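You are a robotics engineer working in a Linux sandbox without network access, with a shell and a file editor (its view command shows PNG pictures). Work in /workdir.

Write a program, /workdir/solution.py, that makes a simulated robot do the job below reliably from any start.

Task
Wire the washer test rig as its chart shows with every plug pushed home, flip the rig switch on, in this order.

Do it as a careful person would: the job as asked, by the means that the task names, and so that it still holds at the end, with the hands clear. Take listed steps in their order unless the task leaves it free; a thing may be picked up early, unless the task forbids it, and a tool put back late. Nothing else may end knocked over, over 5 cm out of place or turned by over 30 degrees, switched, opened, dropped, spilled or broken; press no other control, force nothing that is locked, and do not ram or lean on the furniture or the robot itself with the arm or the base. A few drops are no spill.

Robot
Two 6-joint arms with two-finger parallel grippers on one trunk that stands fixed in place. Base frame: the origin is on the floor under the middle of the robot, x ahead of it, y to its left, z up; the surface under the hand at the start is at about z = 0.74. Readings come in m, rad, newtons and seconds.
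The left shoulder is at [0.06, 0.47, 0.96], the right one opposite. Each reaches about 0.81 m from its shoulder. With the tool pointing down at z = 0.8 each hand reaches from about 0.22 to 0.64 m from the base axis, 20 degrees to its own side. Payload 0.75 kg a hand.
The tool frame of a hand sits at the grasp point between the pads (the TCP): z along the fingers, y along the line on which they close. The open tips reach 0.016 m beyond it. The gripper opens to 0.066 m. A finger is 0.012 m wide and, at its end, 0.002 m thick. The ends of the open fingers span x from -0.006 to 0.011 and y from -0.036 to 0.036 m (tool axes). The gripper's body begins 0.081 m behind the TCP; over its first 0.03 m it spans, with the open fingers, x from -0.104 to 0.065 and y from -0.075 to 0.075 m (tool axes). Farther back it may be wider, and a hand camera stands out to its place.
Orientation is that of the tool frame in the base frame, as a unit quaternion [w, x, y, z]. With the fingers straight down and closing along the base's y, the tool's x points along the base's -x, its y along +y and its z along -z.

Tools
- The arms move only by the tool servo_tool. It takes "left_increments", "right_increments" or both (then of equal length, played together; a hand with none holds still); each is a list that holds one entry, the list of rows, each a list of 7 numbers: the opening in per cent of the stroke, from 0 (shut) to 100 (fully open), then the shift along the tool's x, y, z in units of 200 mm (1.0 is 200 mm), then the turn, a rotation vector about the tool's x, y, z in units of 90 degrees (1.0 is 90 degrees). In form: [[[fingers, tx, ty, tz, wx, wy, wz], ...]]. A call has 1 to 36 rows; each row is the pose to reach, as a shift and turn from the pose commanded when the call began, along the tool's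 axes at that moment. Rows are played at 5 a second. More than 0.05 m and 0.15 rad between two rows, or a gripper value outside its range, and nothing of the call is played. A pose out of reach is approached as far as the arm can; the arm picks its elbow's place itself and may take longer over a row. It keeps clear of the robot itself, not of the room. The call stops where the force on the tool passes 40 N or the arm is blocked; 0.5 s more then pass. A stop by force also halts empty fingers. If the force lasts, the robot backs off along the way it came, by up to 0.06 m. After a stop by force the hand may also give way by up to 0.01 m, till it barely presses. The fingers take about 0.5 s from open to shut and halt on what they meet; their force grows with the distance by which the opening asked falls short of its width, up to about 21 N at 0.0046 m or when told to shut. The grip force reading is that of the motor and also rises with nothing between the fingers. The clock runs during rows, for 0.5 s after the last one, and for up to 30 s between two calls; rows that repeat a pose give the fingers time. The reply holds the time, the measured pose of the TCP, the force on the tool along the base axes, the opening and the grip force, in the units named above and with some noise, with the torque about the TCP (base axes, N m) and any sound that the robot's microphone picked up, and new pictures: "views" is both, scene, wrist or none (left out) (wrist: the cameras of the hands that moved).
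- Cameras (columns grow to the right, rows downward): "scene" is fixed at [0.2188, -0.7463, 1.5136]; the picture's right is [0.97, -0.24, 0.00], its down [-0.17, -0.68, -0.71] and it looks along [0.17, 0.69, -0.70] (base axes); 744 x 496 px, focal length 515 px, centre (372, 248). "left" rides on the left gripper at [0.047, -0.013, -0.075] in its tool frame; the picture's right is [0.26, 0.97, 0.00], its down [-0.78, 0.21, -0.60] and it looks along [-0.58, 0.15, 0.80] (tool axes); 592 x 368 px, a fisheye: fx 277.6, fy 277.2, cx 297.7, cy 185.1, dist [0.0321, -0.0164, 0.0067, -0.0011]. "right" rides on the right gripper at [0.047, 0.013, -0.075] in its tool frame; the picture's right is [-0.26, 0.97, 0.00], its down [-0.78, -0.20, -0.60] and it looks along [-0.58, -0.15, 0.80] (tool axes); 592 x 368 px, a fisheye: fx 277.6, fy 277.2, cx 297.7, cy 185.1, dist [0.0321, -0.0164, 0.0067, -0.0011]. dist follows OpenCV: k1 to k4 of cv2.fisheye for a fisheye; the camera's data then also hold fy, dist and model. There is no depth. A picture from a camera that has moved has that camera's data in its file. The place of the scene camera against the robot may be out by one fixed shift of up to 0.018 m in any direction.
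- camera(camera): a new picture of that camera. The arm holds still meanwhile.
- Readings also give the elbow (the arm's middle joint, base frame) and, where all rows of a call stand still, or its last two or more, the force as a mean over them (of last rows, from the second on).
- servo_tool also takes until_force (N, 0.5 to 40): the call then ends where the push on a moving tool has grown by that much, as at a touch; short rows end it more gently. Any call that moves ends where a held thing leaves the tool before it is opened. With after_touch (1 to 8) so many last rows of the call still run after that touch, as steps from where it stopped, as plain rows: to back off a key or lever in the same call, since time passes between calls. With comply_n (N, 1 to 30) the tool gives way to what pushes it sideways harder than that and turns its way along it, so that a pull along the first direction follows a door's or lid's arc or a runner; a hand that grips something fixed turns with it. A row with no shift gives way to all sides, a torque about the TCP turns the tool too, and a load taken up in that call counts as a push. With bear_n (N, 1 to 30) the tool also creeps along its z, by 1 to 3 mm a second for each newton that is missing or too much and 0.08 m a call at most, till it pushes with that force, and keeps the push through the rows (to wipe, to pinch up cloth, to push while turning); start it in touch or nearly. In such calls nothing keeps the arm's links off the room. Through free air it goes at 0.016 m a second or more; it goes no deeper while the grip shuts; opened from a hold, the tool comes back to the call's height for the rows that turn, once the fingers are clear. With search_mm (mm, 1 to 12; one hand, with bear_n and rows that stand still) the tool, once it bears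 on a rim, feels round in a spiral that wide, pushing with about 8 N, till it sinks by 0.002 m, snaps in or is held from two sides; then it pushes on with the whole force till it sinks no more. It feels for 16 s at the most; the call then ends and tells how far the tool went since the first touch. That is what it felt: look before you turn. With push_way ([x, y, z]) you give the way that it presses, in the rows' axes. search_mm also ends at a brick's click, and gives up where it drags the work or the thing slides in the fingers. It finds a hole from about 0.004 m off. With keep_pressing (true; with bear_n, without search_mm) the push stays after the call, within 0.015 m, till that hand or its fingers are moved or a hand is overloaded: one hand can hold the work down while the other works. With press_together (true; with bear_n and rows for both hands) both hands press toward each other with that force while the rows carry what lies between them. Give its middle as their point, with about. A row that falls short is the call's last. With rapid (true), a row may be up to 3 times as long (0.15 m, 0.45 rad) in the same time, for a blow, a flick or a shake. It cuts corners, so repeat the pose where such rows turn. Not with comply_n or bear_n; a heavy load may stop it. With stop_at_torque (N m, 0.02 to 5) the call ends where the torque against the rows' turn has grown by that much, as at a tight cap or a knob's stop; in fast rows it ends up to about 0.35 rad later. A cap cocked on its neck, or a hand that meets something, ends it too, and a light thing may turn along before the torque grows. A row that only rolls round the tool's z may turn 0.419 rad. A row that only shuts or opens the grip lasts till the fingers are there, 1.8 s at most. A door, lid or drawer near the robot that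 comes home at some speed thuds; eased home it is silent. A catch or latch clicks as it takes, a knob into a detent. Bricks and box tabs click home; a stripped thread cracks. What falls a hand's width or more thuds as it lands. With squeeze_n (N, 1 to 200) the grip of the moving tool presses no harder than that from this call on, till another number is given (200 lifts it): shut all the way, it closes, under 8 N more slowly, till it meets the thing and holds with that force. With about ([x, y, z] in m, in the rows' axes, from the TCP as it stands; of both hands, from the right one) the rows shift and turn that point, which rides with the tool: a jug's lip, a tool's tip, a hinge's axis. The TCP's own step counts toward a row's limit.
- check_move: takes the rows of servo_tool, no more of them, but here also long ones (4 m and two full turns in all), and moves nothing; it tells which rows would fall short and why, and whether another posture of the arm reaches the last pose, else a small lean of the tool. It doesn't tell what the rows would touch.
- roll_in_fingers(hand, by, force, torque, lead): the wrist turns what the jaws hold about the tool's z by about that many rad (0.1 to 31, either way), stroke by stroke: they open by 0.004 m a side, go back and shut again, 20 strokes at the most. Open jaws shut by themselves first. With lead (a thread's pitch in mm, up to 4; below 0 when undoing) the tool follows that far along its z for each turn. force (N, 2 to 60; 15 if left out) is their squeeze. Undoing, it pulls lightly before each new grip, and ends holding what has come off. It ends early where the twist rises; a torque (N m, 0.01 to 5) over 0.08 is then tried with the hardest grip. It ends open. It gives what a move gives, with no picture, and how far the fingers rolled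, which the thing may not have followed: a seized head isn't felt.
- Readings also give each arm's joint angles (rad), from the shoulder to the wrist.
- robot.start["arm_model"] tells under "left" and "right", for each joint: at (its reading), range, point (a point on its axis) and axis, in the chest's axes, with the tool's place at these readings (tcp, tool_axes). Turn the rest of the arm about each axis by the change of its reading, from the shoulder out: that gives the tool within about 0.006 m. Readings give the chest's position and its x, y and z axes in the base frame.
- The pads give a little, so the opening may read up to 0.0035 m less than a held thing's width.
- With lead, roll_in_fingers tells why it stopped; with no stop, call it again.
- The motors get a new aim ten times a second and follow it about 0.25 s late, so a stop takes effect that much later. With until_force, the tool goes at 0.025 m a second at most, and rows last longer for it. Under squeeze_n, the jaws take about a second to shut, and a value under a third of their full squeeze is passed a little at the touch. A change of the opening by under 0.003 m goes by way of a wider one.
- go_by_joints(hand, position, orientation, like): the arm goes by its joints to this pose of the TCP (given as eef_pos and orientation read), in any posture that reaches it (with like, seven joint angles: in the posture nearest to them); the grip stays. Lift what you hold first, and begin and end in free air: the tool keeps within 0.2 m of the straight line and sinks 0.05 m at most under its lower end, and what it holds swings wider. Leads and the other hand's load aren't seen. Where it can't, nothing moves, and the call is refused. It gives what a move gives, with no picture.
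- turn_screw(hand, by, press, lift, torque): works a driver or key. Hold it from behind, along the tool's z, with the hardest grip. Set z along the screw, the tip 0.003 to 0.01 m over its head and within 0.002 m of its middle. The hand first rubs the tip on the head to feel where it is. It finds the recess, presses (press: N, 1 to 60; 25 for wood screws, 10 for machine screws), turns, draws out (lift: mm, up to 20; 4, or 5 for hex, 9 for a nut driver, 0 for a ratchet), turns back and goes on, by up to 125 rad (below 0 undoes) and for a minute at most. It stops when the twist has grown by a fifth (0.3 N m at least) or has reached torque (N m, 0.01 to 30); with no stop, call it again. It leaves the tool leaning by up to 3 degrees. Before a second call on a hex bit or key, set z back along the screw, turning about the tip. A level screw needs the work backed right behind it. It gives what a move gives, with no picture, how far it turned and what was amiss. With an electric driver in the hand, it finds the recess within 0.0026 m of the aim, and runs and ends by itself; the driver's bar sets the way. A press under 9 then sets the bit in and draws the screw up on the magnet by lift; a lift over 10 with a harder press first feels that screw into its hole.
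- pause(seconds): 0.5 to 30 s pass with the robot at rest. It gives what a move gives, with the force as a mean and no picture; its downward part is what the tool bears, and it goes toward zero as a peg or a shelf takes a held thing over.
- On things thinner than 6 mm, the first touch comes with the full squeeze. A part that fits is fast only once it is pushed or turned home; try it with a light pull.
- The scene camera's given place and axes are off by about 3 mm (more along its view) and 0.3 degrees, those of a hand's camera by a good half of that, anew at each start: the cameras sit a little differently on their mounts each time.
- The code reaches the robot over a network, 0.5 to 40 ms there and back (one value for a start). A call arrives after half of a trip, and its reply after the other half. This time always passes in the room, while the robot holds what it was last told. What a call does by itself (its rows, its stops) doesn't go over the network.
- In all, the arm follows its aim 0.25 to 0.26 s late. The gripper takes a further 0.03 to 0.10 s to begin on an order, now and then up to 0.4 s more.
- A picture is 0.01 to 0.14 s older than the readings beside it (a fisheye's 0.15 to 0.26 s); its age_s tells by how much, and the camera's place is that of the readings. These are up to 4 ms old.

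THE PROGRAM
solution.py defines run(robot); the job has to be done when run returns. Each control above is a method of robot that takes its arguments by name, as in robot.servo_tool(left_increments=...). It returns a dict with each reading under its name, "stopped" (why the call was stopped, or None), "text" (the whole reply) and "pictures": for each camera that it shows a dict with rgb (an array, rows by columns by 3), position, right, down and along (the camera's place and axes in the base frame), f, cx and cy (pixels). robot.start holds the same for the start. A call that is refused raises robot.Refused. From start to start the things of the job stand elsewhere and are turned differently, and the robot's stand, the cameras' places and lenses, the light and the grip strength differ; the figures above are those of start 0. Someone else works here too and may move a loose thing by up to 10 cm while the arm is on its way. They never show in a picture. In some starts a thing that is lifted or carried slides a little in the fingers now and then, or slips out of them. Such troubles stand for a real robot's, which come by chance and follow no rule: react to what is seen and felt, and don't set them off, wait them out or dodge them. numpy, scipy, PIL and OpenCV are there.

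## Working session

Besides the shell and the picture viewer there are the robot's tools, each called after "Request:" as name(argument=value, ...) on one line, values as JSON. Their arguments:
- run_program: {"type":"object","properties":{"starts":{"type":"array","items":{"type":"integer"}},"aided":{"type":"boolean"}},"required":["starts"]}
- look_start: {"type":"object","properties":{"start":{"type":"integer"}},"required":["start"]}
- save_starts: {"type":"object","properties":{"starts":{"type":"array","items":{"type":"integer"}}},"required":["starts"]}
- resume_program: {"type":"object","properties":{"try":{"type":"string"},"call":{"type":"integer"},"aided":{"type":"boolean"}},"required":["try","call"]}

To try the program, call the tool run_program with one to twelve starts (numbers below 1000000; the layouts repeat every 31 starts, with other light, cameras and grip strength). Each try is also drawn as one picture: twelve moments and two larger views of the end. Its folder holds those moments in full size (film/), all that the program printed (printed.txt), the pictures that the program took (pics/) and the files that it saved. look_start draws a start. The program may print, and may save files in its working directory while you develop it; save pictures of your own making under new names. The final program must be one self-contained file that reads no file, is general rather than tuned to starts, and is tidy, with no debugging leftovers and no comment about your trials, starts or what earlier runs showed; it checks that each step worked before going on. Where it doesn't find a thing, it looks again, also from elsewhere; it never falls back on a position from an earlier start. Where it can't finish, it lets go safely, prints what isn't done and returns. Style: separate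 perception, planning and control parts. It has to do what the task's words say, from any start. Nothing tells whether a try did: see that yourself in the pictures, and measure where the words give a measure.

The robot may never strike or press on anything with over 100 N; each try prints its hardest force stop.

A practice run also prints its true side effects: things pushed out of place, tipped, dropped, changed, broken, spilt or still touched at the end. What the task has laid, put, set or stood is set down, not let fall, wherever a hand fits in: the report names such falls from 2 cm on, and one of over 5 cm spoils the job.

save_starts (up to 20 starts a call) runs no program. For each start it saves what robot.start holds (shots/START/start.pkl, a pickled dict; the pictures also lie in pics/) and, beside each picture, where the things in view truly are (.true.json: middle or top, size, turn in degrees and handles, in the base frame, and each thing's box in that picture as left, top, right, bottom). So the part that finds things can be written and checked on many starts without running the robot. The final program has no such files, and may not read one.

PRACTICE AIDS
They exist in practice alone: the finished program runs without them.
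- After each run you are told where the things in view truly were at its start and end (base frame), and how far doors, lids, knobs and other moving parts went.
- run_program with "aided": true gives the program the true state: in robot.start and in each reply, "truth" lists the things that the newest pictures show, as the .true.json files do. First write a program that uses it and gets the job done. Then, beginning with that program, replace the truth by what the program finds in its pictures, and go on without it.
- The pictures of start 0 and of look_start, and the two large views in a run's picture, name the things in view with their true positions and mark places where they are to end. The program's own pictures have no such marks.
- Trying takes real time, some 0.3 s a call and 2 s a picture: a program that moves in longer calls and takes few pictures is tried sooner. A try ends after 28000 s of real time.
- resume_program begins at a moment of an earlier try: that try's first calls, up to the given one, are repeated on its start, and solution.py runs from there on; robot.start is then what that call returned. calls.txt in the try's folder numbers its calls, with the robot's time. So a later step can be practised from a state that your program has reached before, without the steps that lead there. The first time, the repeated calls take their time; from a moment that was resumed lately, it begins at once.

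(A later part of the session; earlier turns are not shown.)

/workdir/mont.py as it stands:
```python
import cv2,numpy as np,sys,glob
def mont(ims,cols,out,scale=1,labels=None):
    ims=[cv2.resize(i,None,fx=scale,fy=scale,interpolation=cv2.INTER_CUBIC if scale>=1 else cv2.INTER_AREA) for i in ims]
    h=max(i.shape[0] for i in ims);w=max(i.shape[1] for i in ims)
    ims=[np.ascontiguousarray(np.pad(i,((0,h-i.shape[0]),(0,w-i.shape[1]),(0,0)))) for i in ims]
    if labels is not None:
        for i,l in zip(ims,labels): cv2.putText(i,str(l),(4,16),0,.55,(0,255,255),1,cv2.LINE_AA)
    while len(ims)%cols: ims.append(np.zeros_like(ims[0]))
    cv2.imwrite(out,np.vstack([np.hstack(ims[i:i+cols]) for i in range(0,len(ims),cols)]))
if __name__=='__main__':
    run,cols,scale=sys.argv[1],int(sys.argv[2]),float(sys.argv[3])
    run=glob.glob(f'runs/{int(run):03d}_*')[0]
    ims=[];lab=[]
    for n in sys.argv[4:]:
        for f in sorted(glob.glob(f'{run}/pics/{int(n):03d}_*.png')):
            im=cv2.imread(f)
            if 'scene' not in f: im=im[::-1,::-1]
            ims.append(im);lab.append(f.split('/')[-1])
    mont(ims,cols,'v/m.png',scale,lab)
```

```bash
cd /workdir && cut -c1-260 runs/004_start0/printed.txt | sed -n 15,50p; cat > ml.py <<'EOF'
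import sys,pickle,glob,cv2,numpy as np
from mont import mont
run=glob.glob(f'runs/{int(sys.argv[1]):03d}_*')[0];L=pickle.load(open(run+'/log.pkl','rb'))
ks=[int(k) for k in sys.argv[4:]]
mont([L[k][3]['pictures'][L[k][0]]['rgb'][::-1,::-1,::-1] for k in ks],int(sys.argv[2]),'v/m.png',float(sys.argv[3]),ks)
EOF
python3 ml.py 4 3 1 1 5 6 14 17 20 21 22 25 28 31 43
```

```text
14 left [445.1 157.  844.9] err [-3.1 -0.5  3.7] deg [-0.75 -0.02 -0.21] [-5.0, 6.2, 1.7] 0.0402 0.1 None 
15 left [445.1 157.  784.9] err [ 0.3 -2.6  7.1] deg [-0.81 -0.28  0.13] [0.0, -1.3, 3.6] 0.0402 0.0 None 
16 left [444.9 159.5 777.9] err [-0.1 -2.9  6. ] deg [-0.57 -0.14  0.08] [-1.8, 0.8, 2.0] 0.0402 0.0 None 
17 left [445.2 159.9 778.9] err [-0.5 -3.2  4.8] deg [-0.56  0.   -0.04] [-2.6, 1.8, 2.2] 0.0402 0.1 None 
18 left [445.1 157.  754.9] err [-1.3  1.6  4.2] deg [-0.01  0.41  0.37] [-4.2, 5.5, 3.8] 0.0402 0.1 None 
19 left [446.5 155.3 750.8] err [-0.6  0.6  7.6] deg [-0.17  0.17  0.19] [-9.9, 10.0, 12.1] 0.0411 2.9 None 1.0]]
20 left [445.7 156.4 747.3] err [ 0.4 -0.9 11. ] deg [-0.13 -0.08  0.2 ] [-12.7, 10.1, 15.4] 0.0419 4.4 None 1.0]]
21 left [445.7 156.4 747.3] err [ 0.7 -0.9 11.6] deg [-0.02 -0.07  0.23] [-0.1, 1.0, 0.6] 0.0358 0.0 stopped in row 1 (left hand): the force on the tool passed its limit at 40 N (the readings are from after the stop); the commanded pose is now the measured one
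stopped in row 1 (left hand): the force on the tool passed its limit at 40 N (the readings are from after the stop); the commanded pose is now the measured one
22 left [445.7 156.4 787.3] err [-1.6  1.9 -1.1] deg [0.91 0.67 0.37] [3.9, -4.5, -5.9] 0.0192 20.7 None tops so far: 1, the hardest at 40 N
23 left [443.7  61.6 796.9] err [ 1.6  2.3 13.9] deg [-0.07 -0.6   0.42] [-5.0, 7.2, 2.1] 0.0192 21.1 None tops so far: 1, the hardest at 40 N
24 left [442.   59.3 783.1] err [ 1.2  2.8 14.7] deg [ 0.29 -0.27  0.39] [-4.8, 7.5, 3.0] 0.019 20.8 None tops so far: 1, the hardest at 40 N
25 left [442.5  58.8 782.2] err [ 1.3  2.  14.8] deg [ 0.26 -0.38  0.5 ] [-3.9, 7.3, 2.2] 0.019 20.8 None tops so far: 1, the hardest at 40 N
26 left [468.7  61.6 796.9] err [-0.7 -1.  15. ] deg [-0.2  -0.49  0.02] [-6.0, 8.7, 1.8] 0.019 21.2 None tops so far: 1, the hardest at 40 N
27 left [469.3  62.6 782. ] err [-0.6 -0.3 15.4] deg [ 0.13 -0.27  0.11] [-4.2, 5.9, 3.3] 0.019 21.2 None tops so far: 1, the hardest at 40 N
28 left [469.3  61.9 781.5] err [-0.2  0.1 15.9] deg [ 0.13 -0.38  0.11] [-4.2, 3.4, 2.4] 0.019 21.1 None tops so far: 1, the hardest at 40 N
29 left [483.7  61.6 796.9] err [-1.3  0.9 12.6] deg [ 0.05 -0.38 -0.03] [-5.4, 6.5, 0.7] 0.019 21.3 None tops so far: 1, the hardest at 40 N
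30 left [484.9  60.7 784.4] err [-1.9  0.9 15.6] deg [ 0.13 -0.13  0.11] [-6.6, 7.8, 2.3] 0.019 20.6 None tops so far: 1, the hardest at 40 N
31 left [485.6  60.7 781.3] err [-1.2  0.8 16. ] deg [ 0.02 -0.13  0.08] [-6.8, 7.2, 2.6] 0.019 20.4 None tops so far: 1, the hardest at 40 N
32 left [445.1 157.  794.9] err [-2.2  0.3 -0.2] deg [0.96 1.02 0.05] [4.1, -6.1, -5.1] 0.019 21.0 None tops so far: 1, the hardest at 40 N
33 left [445.1 157.  757.9] err [ 2.  -3.2 17.1] deg [-0.6  -0.37  0.29] [-0.5, 0.3, 3.7] 0.019 20.9 None tops so far: 1, the hardest at 40 N
34 left [443.2 160.1 740.9] err [ 2.5 -3.8 18.3] deg [-0.49 -0.6   0.44] [1.4, -1.5, 2.5] 0.019 20.8 None tops so far: 1, the hardest at 40 N
35 left [442.6 160.8 739.6] err [ 2.9 -4.2 19.1] deg [-0.43 -0.6   0.22] [0.7, -4.7, 6.9] 0.019 21.0 None .0001, 1.0]]
stops so far: 1, the hardest at 40 N
36 left [442.6 160.8 739.6] err [ 2.8 -4.6 19.4] deg [-0.43 -0.6   0.22] [-2.0, 1.6, 0.7] 0.0402 0.0 None tops so far: 1, the hardest at 40 N
37 left [445.1 157.  844.9] err [-4.2  3.2 -3.4] deg [1.02 0.91 0.3 ] [0.0, 0.2, -5.6] 0.0402 0.0 None tops so far: 1, the hardest at 40 N
38 left [400.7 330.6 845.9] err [-0.3 -2.   5.6] deg [-0.35  0.46  0.2 ] [5.6, -4.0, -4.3] 0.0402 0.0 None tops so far: 1, the hardest at 40 N
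39 left [400.7 330.6 785.9] err [ 3.1 -3.4 17.2] deg [-0.9  -0.65  0.14] [1.9, -0.4, 4.0] 0.0402 0.0 None tops so far: 1, the hardest at 40 N
40 left [397.5 334.1 768.7] err [ 2.6 -3.6 17.9] deg [-0.89 -0.77  0.26] [1.9, -1.2, 3.0] 0.0402 0.0 None tops so far: 1, the hardest at 40 N
41 left [398.1 334.2 767.9] err [ 1.8 -3.7 17.5] deg [-0.91 -0.65  0.26] [-0.3, 0.1, 4.2] 0.0402 0.1 None tops so far: 1, the hardest at 40 N
42 left [400.7 330.6 755.9] err [-0.9 -0.4 15.7] deg [-0.54 -0.03  0.42] [-4.8, 2.0, 3.7] 0.0402 0.0 None tops so far: 1, the hardest at 40 N
43 left [401.5 331.1 740.2] err [-0.9 -1.5 17.4] deg [-0.41 -0.24  0.54] [-7.6, 4.1, 9.4] 0.0397 0.2 None .0001, 1.0]]
stops so far: 1, the hardest at 40 N
44 left [401.6 332.1 738.4] err [-0.8 -2.7 19.1] deg [-0.53 -0.26  0.64] [-9.4, 1.4, 14.8] 0.0405 1.0 None .0001, 1.0]]
stops so far: 1, the hardest at 40 N
45 left [401.6 332.1 738.4] err [-0.1  0.2 19.1] deg [-0.08 -0.09  0.57] [0.3, 0.4, -0.8] 0.0161 0.1 stopped in row 1 (left hand): the force on the tool passed its limit at 40 N (the readings are from after the stop); the commanded pose is now the measured oneTraceback (most recent call last):
  File "/workdir/ml.py", line 5, in <module>
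    mont([L[k][3]['pictures'][L[k][0]]['rgb'][::-1,::-1,::-1] for k in ks],int(sys.argv[2]),'v/m.png',float(sys.argv[3]),ks)
          ~~~~~~~~~~~~~~~~~~~^^^^^^^^^
KeyError: 'left'
```

View /workdir/v/m.png

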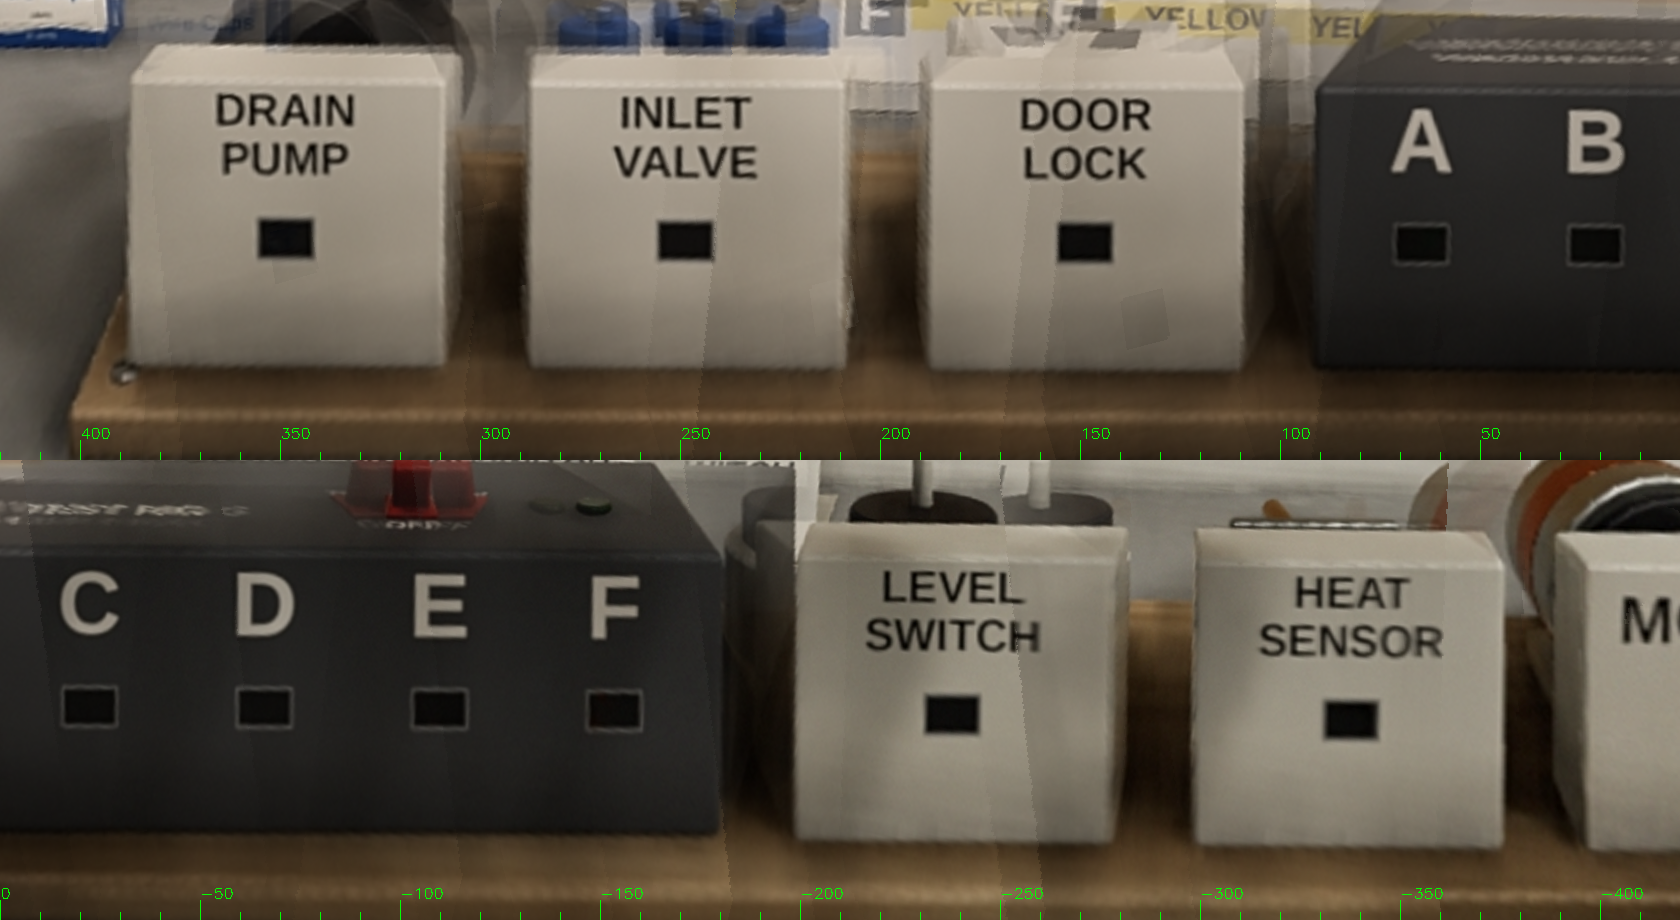

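```bash
cd /workdir && python3 ml.py 4 3 1 1 5 6 14 17 20 21 22 25 28 31 44
```

```text
(no output)
```

View /workdir/v/m.png

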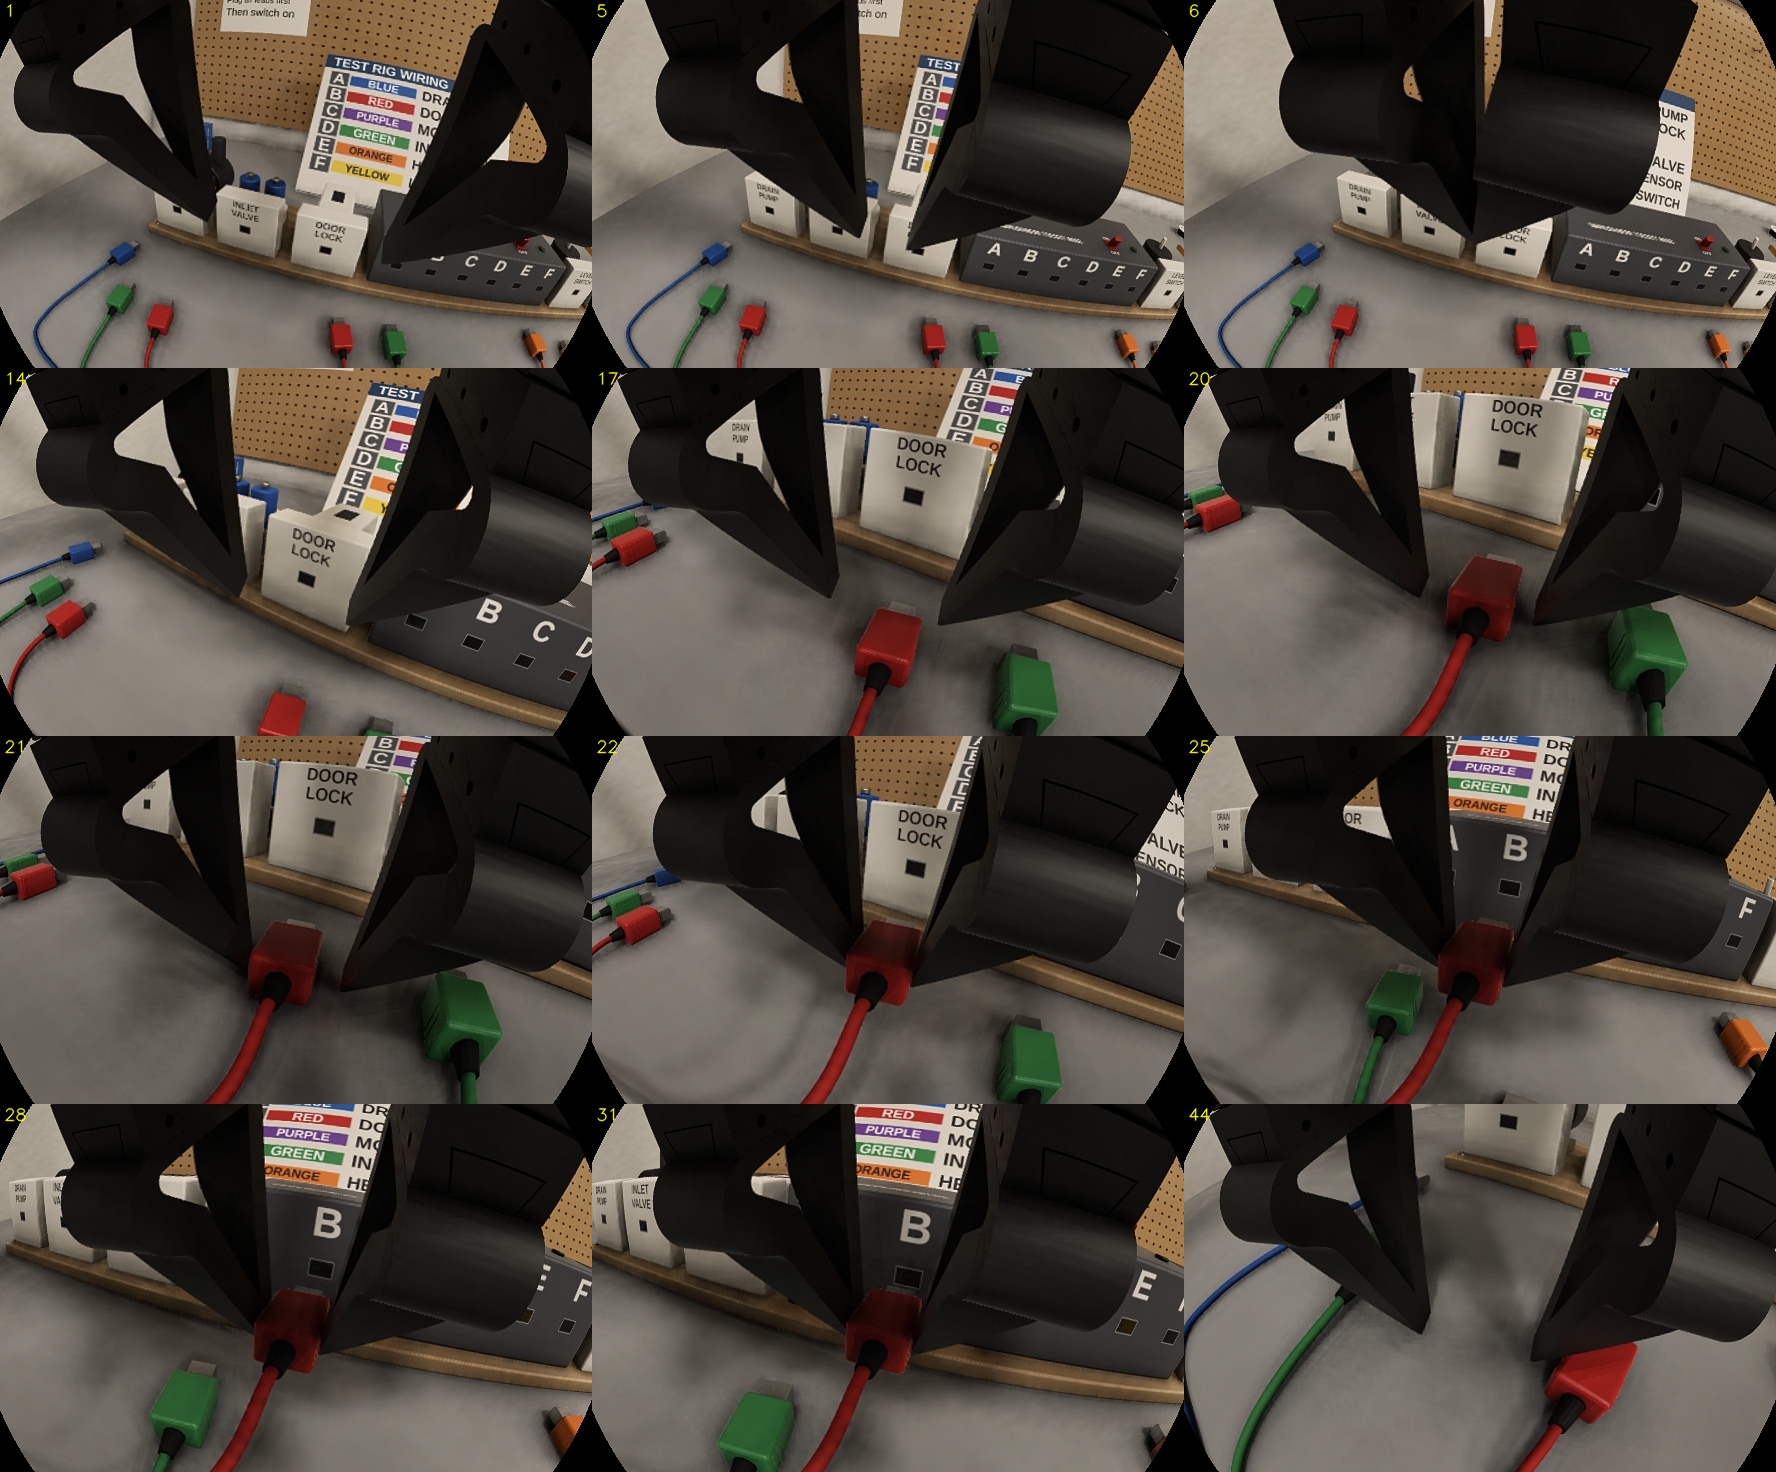

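```bash
mkdir -p /workdir/src && cd /workdir && cat > src/font.py <<'EOF'
import numpy as np, cv2
from PIL import Image, ImageDraw
# Bold sans capitals as pen strokes, 100 units high: (advance, stroke, ...).  A stroke lists
# points (x, y) and arcs (cx, cy, rx, ry, from degrees, to degrees).
STEM = [(20.2, -5), (20.2, 105)]
GLYPHS = {
    " ": (40.4,),
    "A": (105, [(11.2, -8), (53.5, 108)], [(93.6, -8), (51.3, 108)], [(28, 33.4), (77, 33.4)]),
    "B": (105, STEM, [(20, 91.9), (58, 72, 23.1, 19.9, 90, -90), (20, 52)],
          [(20, 52), (62, 30, 25.9, 21.9, 90, -90), (20, 8.1)]),
    "C": (105, [(55.6, 50, 39.1, 43.3, 30, 326)]),
    "D": (105, STEM, [(20, 91.9), (49, 50, 39.4, 41.9, 90, -90), (20, 8.1)]),
    "E": (97, STEM, [(20, 91.9), (88.4, 91.9)], [(20, 50.6), (84, 50.6)], [(20, 8.1), (91.3, 8.1)]),
    "F": (88.8, STEM, [(20, 91.9), (83.5, 91.9)], [(20, 44.8), (81.8, 44.8)]),
    "G": (113, [(56.5, 50, 40, 43.3, 30, 322)], [(93.8, 15), (93.8, 53)], [(60, 45), (103, 45)]),
    "H": (105, STEM, [(84.7, -5), (84.7, 105)], [(20, 51.5), (85, 51.5)]),
    "I": (40.4, STEM),
    "K": (105, STEM, [(24, 40), (93, 108)], [(47, 58), (97, -8)]),
    "L": (88.8, STEM, [(20, 8.1), (84.3, 8.1)]),
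    "M": (121, [(19, -5), (19, 105)], [(102, -5), (102, 105)], [(25, 108), (63, -5)], [(96, 108), (58, -5)]),
    "N": (105, [(19, -5), (19, 105)], [(86, -5), (86, 105)], [(20, 106), (85, -6)]),
    "O": (113, [(56.5, 50, 40, 43.3, 0, 370)]),
    "P": (97, STEM, [(20, 91.9), (55, 67.6, 26.5, 24.3, 90, -90), (20, 43.3)]),
    "R": (105, STEM, [(20, 91.9), (60, 69, 25.5, 22.9, 90, -90), (20, 46.1)], [(61, 46), (95, -8)]),
    "S": (97, [(48.5, 73, 30, 20.5, 10, 250), (48.5, 28, 32.5, 21.5, 70, -175)]),
    "T": (88.8, [(44.4, -5), (44.4, 95)], [(1.6, 91.9), (87.2, 91.9)]),
    "U": (105, [(19.2, 105), (52.4, 38, 33.2, 31.3, 180, 360), (85.6, 105)]),
    "V": (97, [(9, 108), (51, -8)], [(88, 108), (46, -8)]),
    "W": (137, [(9, 108), (39, -8)], [(71, 108), (37, -8)], [(66, 108), (100, -8)], [(128, 108), (98, -8)]),
    "Y": (97, [(8, 108), (50, 42)], [(89, 108), (47, 42)], [(48.5, 48), (48.5, -5)]),
}
KERNING = {"AT": -10.8, "VA": -10.8, "LV": -10.8}
PEN = (21.0, 16.2)


def lettering(text, height):
    """Ink (0..1) of a line of capitals `height` pixels high, as wide as its advance."""
    tall = 2 * PEN[0] / PEN[1]
    steps = [GLYPHS[c][0] + KERNING.get(text[i:i + 2], 0) for i, c in enumerate(text)]
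    sheet = Image.new("L", (round(2 * sum(steps)), round(100 * tall)))
    pen = ImageDraw.Draw(sheet)
    for letter, left in zip(text, np.cumsum([0] + steps)):
        for stroke in GLYPHS[letter][1:]:
            path = []
            for item in stroke:
                if len(item) == 2:
                    path.append(item)
                else:
                    turn = np.radians(np.linspace(item[4], item[5], 30))
                    path += zip(item[0] + item[2] * np.cos(turn), item[1] + item[3] * np.sin(turn))
            pen.line([(2 * (left + x), tall * (100 - y)) for x, y in path], 255, round(2 * PEN[0]), "curve")
    size = (round(sum(steps) * height / 100), round(height))
    return cv2.resize(np.asarray(sheet, np.float32) / 255, size, interpolation=cv2.INTER_AREA)
EOF
cat > fitfont.py <<'EOF'
import sys;sys.path.insert(0,'src')
from font import *
from scipy.optimize import minimize
from mont import mont
im=cv2.imread('v/ortho.png',0).astype(np.float32)
items=[('DRAIN',286,110,32,286,239),('PUMP',286,159,32,286,239),('INLET',686,113,32,686,241),('VALVE',686,162,32,686,241),('DOOR',1085,114,32,1085,243),('LOCK',1085,163,32,1085,243),('A',1422,141,63,1422,244),('B',1595,142,63,1595,245),('C',1770,144,63,1770,247),('D',1945,145,63,1945,248),('E',2120,146,63,2120,249),('F',2294,147,63,2294,250),('LEVEL',2632,127,32,2632,255),('SWITCH',2632,176,32,2632,255),('HEAT',3031,133,32,3031,261),('SENSOR',3031,182,32,3031,261)]
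out=[]
for t,x,y,h,sx,sy in items:
    ink=lettering(t,100);H,W=ink.shape
    w=int(W*h/200)+10;hh=h//2+7
    crop=im[y-hh:y+hh,x-w:x+w]
    def rend(v,ink=cv2.GaussianBlur(np.pad(ink,20),(0,0),1.3*100/h)):
        a=v[2]/100;b=a*v[3]
        M=np.array([[b,0,w+v[0]-b*(W+39)/2],[0,a,hh+v[1]-a*(H+39)/2]])
        return cv2.warpAffine(ink,M,(2*w,2*hh))
    f=lambda v:-abs(np.corrcoef(rend(v).ravel(),crop.ravel())[0,1])
    r=minimize(f,[0,0,h,1],method='Nelder-Mead',options=dict(initial_simplex=np.array([0,0,h,1])+np.r_[np.zeros((1,4)),np.diag([1,1,1,.03])]))
    s=im[sy-28:sy+28,sx-36:sx+36];m=np.clip((np.median(s[:4])-s)/(np.median(s[:4])-s[28,36])*2-.5,0,1);cy,cx=[(m*g).sum()/m.sum() for g in np.mgrid[sy-28:sy+28,sx-36:sx+36]]
    print(t,round(-r.fun,3),'dx %.2f up %.2f h %.2f wscale %.3f  socket %.2f %.2f size %.2f %.2f'%((x+r.x[0]-cx)/4,(cy-y-r.x[1])/4,r.x[2]/4,r.x[3],cx/4,cy/4,m[26:30].sum()/16,m[:,34:38].sum()/16))
    c=cv2.normalize(crop,None,0,255,cv2.NORM_MINMAX);c=c if len(t)==1 else 255-c
    out.append(np.dstack([c,rend(r.x)*255,c]).astype(np.uint8))
out.append(np.dstack([lettering('MOTOR GYUM',28)*255]*3).astype(np.uint8))
mont(out,4,'v/m.png',2)
EOF
python3 fitfont.py
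```

```text
DRAIN 0.982 dx -0.16 up 32.21 h 7.86 wscale 0.983  socket 71.36 59.59 size 13.65 9.68
PUMP 0.979 dx -0.20 up 20.00 h 7.86 wscale 0.982  socket 71.36 59.59 size 13.65 9.68
INLET 0.983 dx -0.10 up 32.09 h 7.76 wscale 1.016  socket 171.30 60.14 size 13.66 9.54
VALVE 0.981 dx -0.07 up 19.73 h 7.78 wscale 1.019  socket 171.30 60.14 size 13.66 9.54
DOOR 0.978 dx 0.07 up 32.05 h 8.02 wscale 0.958  socket 271.14 60.59 size 13.57 9.73
LOCK 0.972 dx -0.01 up 19.92 h 8.04 wscale 0.952  socket 271.14 60.59 size 13.57 9.73
A 0.989 dx 0.06 up 25.94 h 15.83 wscale 0.987  socket 355.25 60.93 size 11.97 7.99
B 0.987 dx 0.00 up 25.94 h 15.58 wscale 0.992  socket 398.78 61.24 size 12.10 8.03
C 0.977 dx 0.07 up 25.98 h 15.40 wscale 1.033  socket 442.28 61.54 size 12.07 7.97
D 0.99 dx 0.12 up 25.87 h 15.61 wscale 1.001  socket 485.96 61.81 size 11.97 7.76
E 0.991 dx 0.03 up 25.80 h 15.40 wscale 1.018  socket 529.77 62.12 size 12.04 7.84
F 0.995 dx 0.09 up 25.65 h 15.49 wscale 1.005  socket 573.38 62.49 size 11.69 7.55
LEVEL 0.927 dx 0.05 up 31.89 h 7.72 wscale 0.986  socket 657.93 63.55 size 13.45 9.50
SWITCH 0.909 dx -0.03 up 19.85 h 7.88 wscale 0.976  socket 657.93 63.55 size 13.45 9.50
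HEAT 0.974 dx 0.25 up 31.86 h 7.62 wscale 0.996  socket 757.65 64.93 size 13.25 9.43
SENSOR 0.929 dx 0.07 up 19.81 h 7.82 wscale 0.969  socket 757.65 64.93 size 13.25 9.43
```

View /workdir/v/m.png

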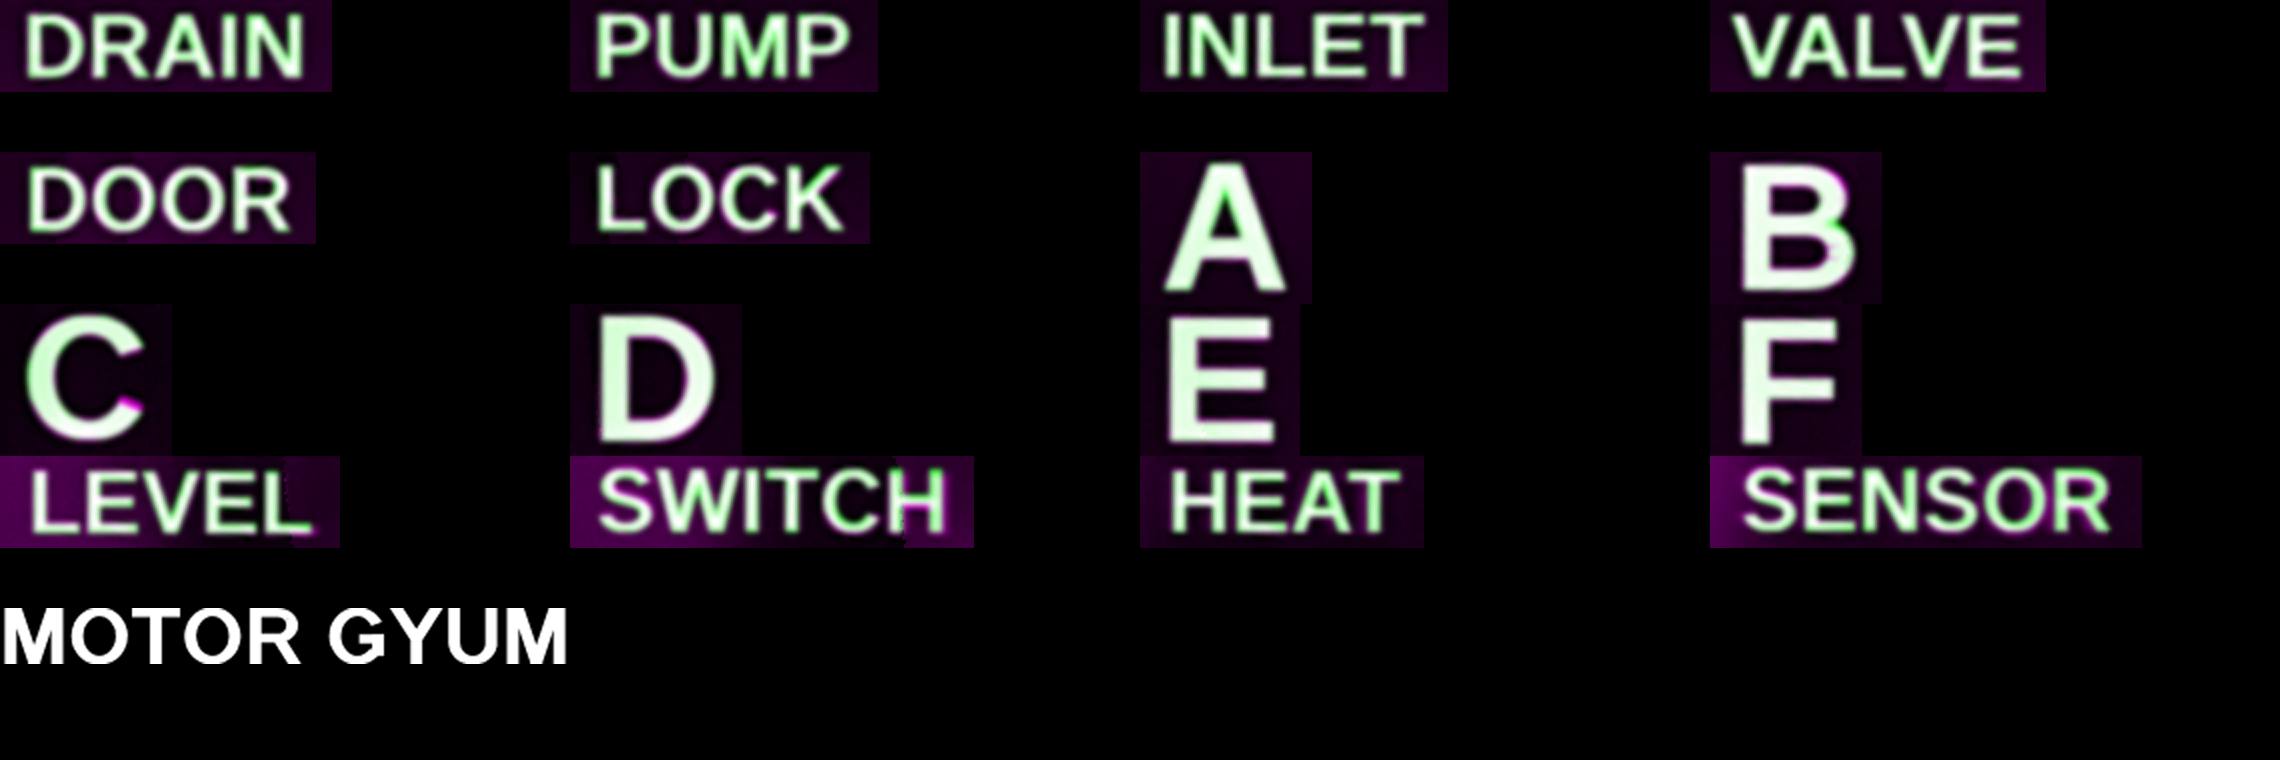

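```bash
cd /workdir && cat > loc0.py <<'EOF'
import sys;sys.path.insert(0,'/workdir/src')
from font import *
from scipy.spatial.transform import Rotation
np.set_printoptions(suppress=True,linewidth=200,precision=2)
def pose(position=(0,0,0),turn=(0,0,0)):
    T=np.eye(4);T[:3,3]=position
    T[:3,:3]=turn if np.ndim(turn)==2 else Rotation.from_rotvec(turn).as_matrix()
    return T
inv=np.linalg.inv
def apply(T,p): return np.asarray(p)@T[:3,:3].T+T[:3,3]
def twist(T): return np.r_[T[:3,3],Rotation.from_matrix(T[:3,:3]).as_rotvec()]
def step(v): return pose(v[:3],v[3:])
class View:
    def __init__(s,p):
        s.rgb=p['rgb'];s.f=np.array([p['f'],p['fy']]);s.c=np.array([p['cx'],p['cy']]);s.k=p['dist']
        s.read=pose(p['position'],Rotation.from_matrix(np.array([p['right'],p['down'],p['along']]).T).as_matrix())
        s.grey=cv2.cvtColor(s.rgb,cv2.COLOR_RGB2GRAY).astype(np.float32)
    def _bend(s,a):
        t=a*a;k=s.k
        return 1+t*(k[0]+t*(k[1]+t*(k[2]+t*k[3])))
    def pixels(s,P):
        r=np.hypot(P[...,0],P[...,1])+1e-12;a=np.arctan2(r,P[...,2])
        return P[...,:2]*(a*s._bend(a)/r)[...,None]*s.f+s.c
    def rays(s,uv):
        xy=(np.asarray(uv)-s.c)/s.f;d=np.linalg.norm(xy,axis=-1,keepdims=True)+1e-12;a=d
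        for _ in range(6): a=d/s._bend(a)
        return np.concatenate([xy/d*np.sin(a),np.cos(a)],-1)
    def inside(s,uv,m=1):
        h,w=s.grey.shape
        return (uv[...,0]>m)&(uv[...,1]>m)&(uv[...,0]<w-1-m)&(uv[...,1]<h-1-m)&(np.linalg.norm(uv-s.c,axis=-1)<295)
    def sample(s,image,uv): return cv2.remap(image,uv.astype(np.float32),None,cv2.INTER_CUBIC)
SZ=0.050
PX=10000
CH={c:0.109-0.0436*i for i,c in enumerate('ABCDEF')}
PL=dict(zip(['DRAIN PUMP','INLET VALVE','DOOR LOCK','LEVEL SWITCH','HEAT SENSOR','MOTOR'],[.394,.294,.194,-.194,-.294,-.394]))
class Mark:
    def __init__(s,name,y,z,art,margin,paper):
        s.name=name;s.at=np.array([0,y,z]);s.half=np.array(art.shape[::-1])/PX/2+margin
        s.art=np.pad(art.astype(np.float32),100,constant_values=paper)
def socket_art(paper):
    a=np.full((104,144),0.42,np.float32);a[5:-5,5:-5]=0.08;return a
def text_marks(word,y,z,h,ink,paper,chunks):
    art=np.pad(paper+(ink-paper)*lettering(word,h*PX),100,constant_values=paper);W=art.shape[1]-200;out=[]
    cuts=np.linspace(0,W,chunks+1).astype(int)
    for k,(a,b) in enumerate(zip(cuts,cuts[1:])):
        m=Mark(f'{word}{k}',y-((a+b)/2-W/2)/PX,z,art[100:-100,100+a:100+b],0.0018,paper);m.art=art[:,a:b+200].astype(np.float32);out.append(m)
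    return out
def marks():
    M=[]
    for c,y in CH.items():
        M+=text_marks(c,y,SZ+.026,.0156,.8,.25,1)+[Mark('s'+c,y,SZ,socket_art(.25),.0022,.25)]
    for n,y in PL.items():
        M.append(Mark('s'+n,y,SZ,socket_art(.8),.003,.8));w=n.split()
        if len(w)==1: M+=text_marks(n,y,SZ+.026,.0112,.12,.8,3)
        else:
            for a,z in zip(w,(.0321,.0199)): M+=text_marks(a,y,SZ+z,.0077,.12,.8,2)
    return M
def match(view,T,m,radius):
    """T rig->camera"""
    uv=view.pixels(apply(T,m.at+np.array([[0,0,0],[0,-.001,0],[0,0,-.001]])))
    if not view.inside(uv[0],4): return None
    J=(uv[1:]-uv[0]).T*1000;sv=np.linalg.svd(J)[1]
    if sv[1]<200: return None
    pitch=0.8/np.linalg.norm(J,axis=0);Ji=inv(J)/pitch[:,None]
    n=np.round(m.half/pitch).astype(int);r=np.minimum(np.ceil(radius*np.linalg.norm(Ji,axis=1)),60).astype(int)+1
    if n.min()<3: return None
    gx,gy=np.meshgrid(*[np.arange(-a,a+1)*p for a,p in zip(n+r,pitch)])
    px=view.pixels(apply(T,m.at+np.stack([0*gx,-gx,-gy],-1)))
    seen=view.sample(view.grey,px)
    art=cv2.GaussianBlur(m.art,(0,0),sigmaX=.4*pitch[0]*PX,sigmaY=.4*pitch[1]*PX)
    N=n+4
    A=np.array([[pitch[0]*PX,0,(art.shape[1]-1)/2-N[0]*pitch[0]*PX],[0,pitch[1]*PX,(art.shape[0]-1)/2-N[1]*pitch[1]*PX]])
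    t=cv2.warpAffine(art,A,tuple(2*N+1),flags=cv2.INTER_LINEAR|cv2.WARP_INVERSE_MAP,borderMode=cv2.BORDER_REPLICATE)
    g=np.stack(np.meshgrid(np.arange(-4,5),np.arange(-4,5)),-1)@inv(Ji).T
    k=np.exp(-(g**2).sum(-1)/(2*.6**2));t=cv2.filter2D(t,-1,k/k.sum())[4:-4,4:-4]
    sc=cv2.matchTemplate(seen,t,cv2.TM_CCOEFF_NORMED)
    _,best,_,(x,y)=cv2.minMaxLoc(sc)
    if not(0<x<sc.shape[1]-1 and 0<y<sc.shape[0]-1): return None
    gy_,gx_=np.gradient(sc[y-1:y+2,x-1:x+2]);s=sc[y-1:y+2,x-1:x+2]
    H=np.array([[s[1,0]-2*s[1,1]+s[1,2],(s[0,0]+s[2,2]-s[0,2]-s[2,0])/4],[0,s[0,1]-2*s[1,1]+s[2,1]]]);H[1,0]=H[0,1]
    if np.linalg.det(H)<1e-7: return None
    d=(np.array([x,y])-r-np.clip(np.linalg.solve(H,[gx_[1,1],gy_[1,1]]),-1,1))*pitch
    return view.pixels(apply(T,m.at-[0,*d])),best
def jac(view,T,X):
    """d pixels / d (camera twist), T camera->rig"""
    P=apply(inv(T),X);u=view.pixels(P)
    return u,np.stack([(view.pixels(apply(step(-1e-5*e),P))-u)/1e-5 for e in np.eye(6)],-1)
def solve(view,T0,C0,X,U,sig,T=None):
    T=T0 if T is None else T;I0=inv(C0)
    for it in range(8):
        u,J=jac(view,T,X);e=U-u
        w=1/sig**2/(1+(e**2).sum(1)/(2*sig)**2*(it>1))
        H=I0+np.einsum('n,nai,naj->ij',w,J,J)
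        T=T@step(np.linalg.solve(H,np.einsum('n,nai,na->i',w,J,e)-I0@twist(inv(T0)@T)))
    return T,inv(H),np.linalg.norm(U-jac(view,T,X)[0],axis=1)
def locate(view,T0,C0,M,dbg=False):
    T,C=T0,C0;X=np.array([m.at for m in M])
    for it in range(3):
        u,J=jac(view,T,X);rad=np.clip(3*np.sqrt(np.einsum('nai,ij,naj->n',J,C,J)),2,35)
        f=[(k,*r) for k,m in enumerate(M) if (r:=match(view,inv(T),m,rad[k])) and r[1]>.75]
        if len(f)<1: return None
        ks=np.array([a[0] for a in f]);U=np.array([a[1] for a in f]);q=np.array([a[2] for a in f]);sig=0.12+1.5*(1-q)
        if it==0:
            e=(U-u[ks]);Jk=J[ks];best=(0,)
            for i in np.argsort(-q)[:8]:
                for j in np.argsort(-q)[:10]:
                    A=Jk[[i,j]].reshape(4,6);K=C@A.T@inv(A@C@A.T+np.eye(4)*1.);d=K@e[[i,j]].ravel()
                    ok=np.linalg.norm(e-Jk@d,axis=1)<3
                    sc=((q[ok]-.6)**2).sum()
                    if sc>best[0]: best=(sc,ok)
            if best[0]==0: return None
            ks,U,sig,q=ks[best[1]],U[best[1]],sig[best[1]]*3,q[best[1]]
        T,C,e=solve(view,T0,C0,X[ks],U,sig,T)
    return T,C,ks,U,q,e
def draw(view,T,M,ks=(),U=(),q=(),e=(),s=1.5):
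    im=cv2.resize(np.clip(255*(view.rgb[...,::-1]/255.)**.75,0,255).astype(np.uint8),None,fx=s,fy=s,interpolation=cv2.INTER_CUBIC)
    for m in M:
        u=view.pixels(apply(inv(T),m.at))
        if view.inside(u): cv2.circle(im,tuple(((u+.5)*s-.5).round().astype(int)),1,(255,0,0),-1)
    for u,a,b in zip(U,q,e): cv2.circle(im,tuple(((u+.5)*s-.5).round().astype(int)),4,(0,255,0) if b<.5 else (0,255,255) if b<1 else (0,0,255),1)
    return im[::-1,::-1]
if __name__=='__main__':
    import pickle,time
    from mont import mont
    o,Rr=pickle.load(open('rig0.pkl','rb'));rig=pose([0.5355,-0.0045,.74],[0,0,-.027])
    M=marks();ims=[];D=[]
    for run in ('003','004'):
      for k,(h,p,R,o) in enumerate(pickle.load(open(f'runs/{run}_start0/log.pkl','rb'))):
        if h not in o['pictures']: continue
        v=View(o['pictures'][h]);T0=inv(rig)@v.read;t=time.time()
        r=locate(v,T0,np.diag([.008]*3+[.04]*3)**2,M)
        if r is None: print(run,k,'none');continue
        T,C,ks,U,q,e=r;E=T@inv(T0)
        print(run,k,h[0],len(ks),'e %.2f'%np.median(e),(e>1).sum(),'d',(T-T0)[:3,3]*1000,np.degrees(twist(E)[3:]),'sd',np.sqrt(np.diag(C))*([1000]*3+[57]*3))
        D.append((v,T,ks,U,q,e,h,run,k))
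        if (run,k) in [('003',1),('003',12),('003',33),('004',5),('004',20),('004',31)]: ims.append(draw(v,T,M,ks,U,q,e))
    print(time.time()-t)
    mont(ims,2,'v/m.png');pickle.dump(D,open('D.pkl','wb'))
EOF
python3 loc0.py | awk 'NR%2==1'
```

```text
003 0 r 11 e 0.21 0 d [-9.37  1.41  4.56] [-2.22  0.32  1.64] sd [1.42 4.   1.13 0.57 0.21 0.13]
003 2 l 13 e 0.18 1 d [4.54 1.97 2.49] [0.16 0.54 0.18] sd [1.39 1.85 0.34 0.37 0.27 0.09]
003 4 l 5 e 0.06 0 d [ 7.65 -2.03  0.81] [ 0.19 -0.1   0.82] sd [2.85 2.41 0.83 0.71 0.85 0.5 ]
003 6 l 7 e 0.10 0 d [ 9.81 -3.39  4.46] [0.42 1.52 1.68] sd [1.53 1.38 0.39 0.44 0.47 0.11]
003 8 l 5 e 0.08 0 d [ 3.67 -0.1   2.13] [0.26 0.61 0.68] sd [2.6  2.2  0.89 0.67 0.81 0.48]
003 10 l 4 e 0.02 0 d [2.95 0.2  2.32] [0.27 0.57 0.72] sd [2.49 2.22 0.68 0.71 0.82 0.26]
003 12 l 6 e 0.07 0 d [1.29 2.08 3.15] [0.17 0.94 0.24] sd [1.47 1.82 0.39 0.59 0.46 0.15]
003 14 l 7 e 0.12 0 d [-0.43  3.51  3.1 ] [-0.02  0.91 -0.21] sd [0.79 1.85 0.37 0.61 0.26 0.12]
003 16 l 9 e 0.16 0 d [1.67 1.92 1.77] [0.09 0.23 0.22] sd [0.4  1.79 0.58 0.62 0.16 0.12]
003 18 l 7 e 0.07 0 d [5.24 1.24 3.21] [0.1  0.83 0.48] sd [1.04 1.88 0.58 0.59 0.34 0.08]
003 20 l 8 e 0.16 0 d [ 7.3  -1.61  1.99] [0.1  0.29 0.97] sd [1.2  1.24 0.33 0.41 0.37 0.11]
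003 22 l 10 e 0.08 0 d [ 3.78  1.21 -1.13] [0.3  0.12 0.36] sd [4.37 4.49 1.5  0.57 0.56 0.21]
003 24 r 10 e 0.07 0 d [-8.63 -4.24  4.69] [-1.99 -0.19  2.48] sd [1.97 1.88 0.43 0.37 0.38 0.09]
003 26 r 11 e 0.14 0 d [ -3.59  -7.62 -11.49] [-4.78  0.74  0.67] sd [0.23 1.41 0.3  0.43 0.07 0.08]
003 28 r 7 e 0.08 0 d [-2.54 -0.27  4.57] [-2.75 -0.6   1.43] sd [0.48 2.03 0.49 0.65 0.15 0.12]
003 30 r 9 e 0.15 0 d [-6.91  0.65  2.7 ] [-2.89 -0.99  1.51] sd [0.39 1.53 0.35 0.48 0.12 0.09]
003 32 r 8 e 0.07 0 d [-9.78 -0.83  3.09] [-2.69 -0.46  2.13] sd [0.41 1.51 0.33 0.48 0.12 0.08]
003 34 r 6 e 0.12 0 d [-11.27  -4.07   5.51] [-2.05  0.95  3.51] sd [2.15 1.92 0.36 0.6  0.62 0.21]
003 36 r 5 e 0.07 0 d [-10.09  -1.64   3.98] [-2.21 -0.2   2.05] sd [1.39 1.32 0.56 0.48 0.51 0.36]
003 38 r 5 e 0.07 0 d [-4.62 -0.98  4.59] [-2.82 -0.18  1.52] sd [0.23 1.38 0.35 0.59 0.08 0.11]
003 40 r 9 e 0.06 0 d [-2.34 -2.04  3.99] [-2.78 -0.64  0.88] sd [0.14 0.75 0.22 0.32 0.06 0.06]
003 42 r 22 e 0.19 0 d [-9.58 -4.68 -5.31] [-4.1   1.01  0.68] sd [0.16 0.53 0.16 0.18 0.04 0.04]
003 44 r 21 e 0.15 0 d [-8.06 -5.58 -5.05] [-3.95  0.99  0.63] sd [0.15 0.52 0.16 0.18 0.04 0.03]
004 1 l 20 e 0.08 0 d [4.01 4.   1.68] [0.04 0.36 0.35] sd [0.61 1.9  0.49 0.35 0.1  0.07]
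004 3 l 20 e 0.07 0 d [3.96 4.08 1.67] [0.03 0.34 0.34] sd [0.53 1.93 0.43 0.35 0.08 0.07]
004 5 l 18 e 0.08 0 d [4.17 3.32 2.16] [0.04 0.43 0.39] sd [0.62 1.88 0.37 0.34 0.09 0.07]
004 7 r 28 e 0.13 0 d [-5.48  2.35  4.31] [-3.18 -0.99  0.99] sd [0.39 1.6  0.45 0.29 0.06 0.04]
004 9 r 27 e 0.17 0 d [-5.54  2.42  4.53] [-3.18 -1.01  0.95] sd [0.4  1.63 0.45 0.3  0.06 0.05]
004 11 r 24 e 0.15 0 d [-5.48  2.96  4.23] [-3.21 -1.03  0.93] sd [0.43 1.65 0.46 0.3  0.06 0.05]
004 14 l 10 e 0.08 0 d [2.78 2.09 2.4 ] [0.04 0.2  0.48] sd [0.73 1.31 0.39 0.37 0.21 0.17]
004 20 l 7 e 0.12 0 d [4.43 2.84 6.02] [-0.02  1.06  0.5 ] sd [0.5  1.28 0.78 0.42 0.17 0.21]
004 22 l 6 e 0.14 0 d [4.8  3.58 6.  ] [-0.16  1.21  0.2 ] sd [0.94 2.16 0.71 0.65 0.33 0.31]
004 28 l 9 e 0.14 0 d [2.18 2.29 3.12] [-0.13  0.49  0.28] sd [0.24 1.26 0.28 0.48 0.1  0.09]
004 35 l 5 e 0.07 0 d [5.11 2.27 4.89] [0.18 0.86 0.7 ] sd [3.18 2.76 1.39 0.96 0.97 0.45]
004 41 l 5 e 0.07 0 d [8.63 0.93 1.88] [0.61 0.5  0.57] sd [3.49 3.01 1.42 0.83 0.73 0.63]
004 45 l 1 e 0.00 0 d [0.01 0.4  1.04] [ 0.16 -0.29  0.11] sd [5.94 6.62 7.4  1.55 1.8  2.07]
004 49 l 8 e 0.04 0 d [3.37 0.77 2.15] [0.07 0.33 0.15] sd [0.74 1.35 0.64 0.53 0.17 0.09]
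004 55 l 9 e 0.13 0 d [ 3.91 -0.76  3.36] [0.06 0.73 0.2 ] sd [0.35 0.63 0.21 0.3  0.09 0.06]
0.010217905044555664
```

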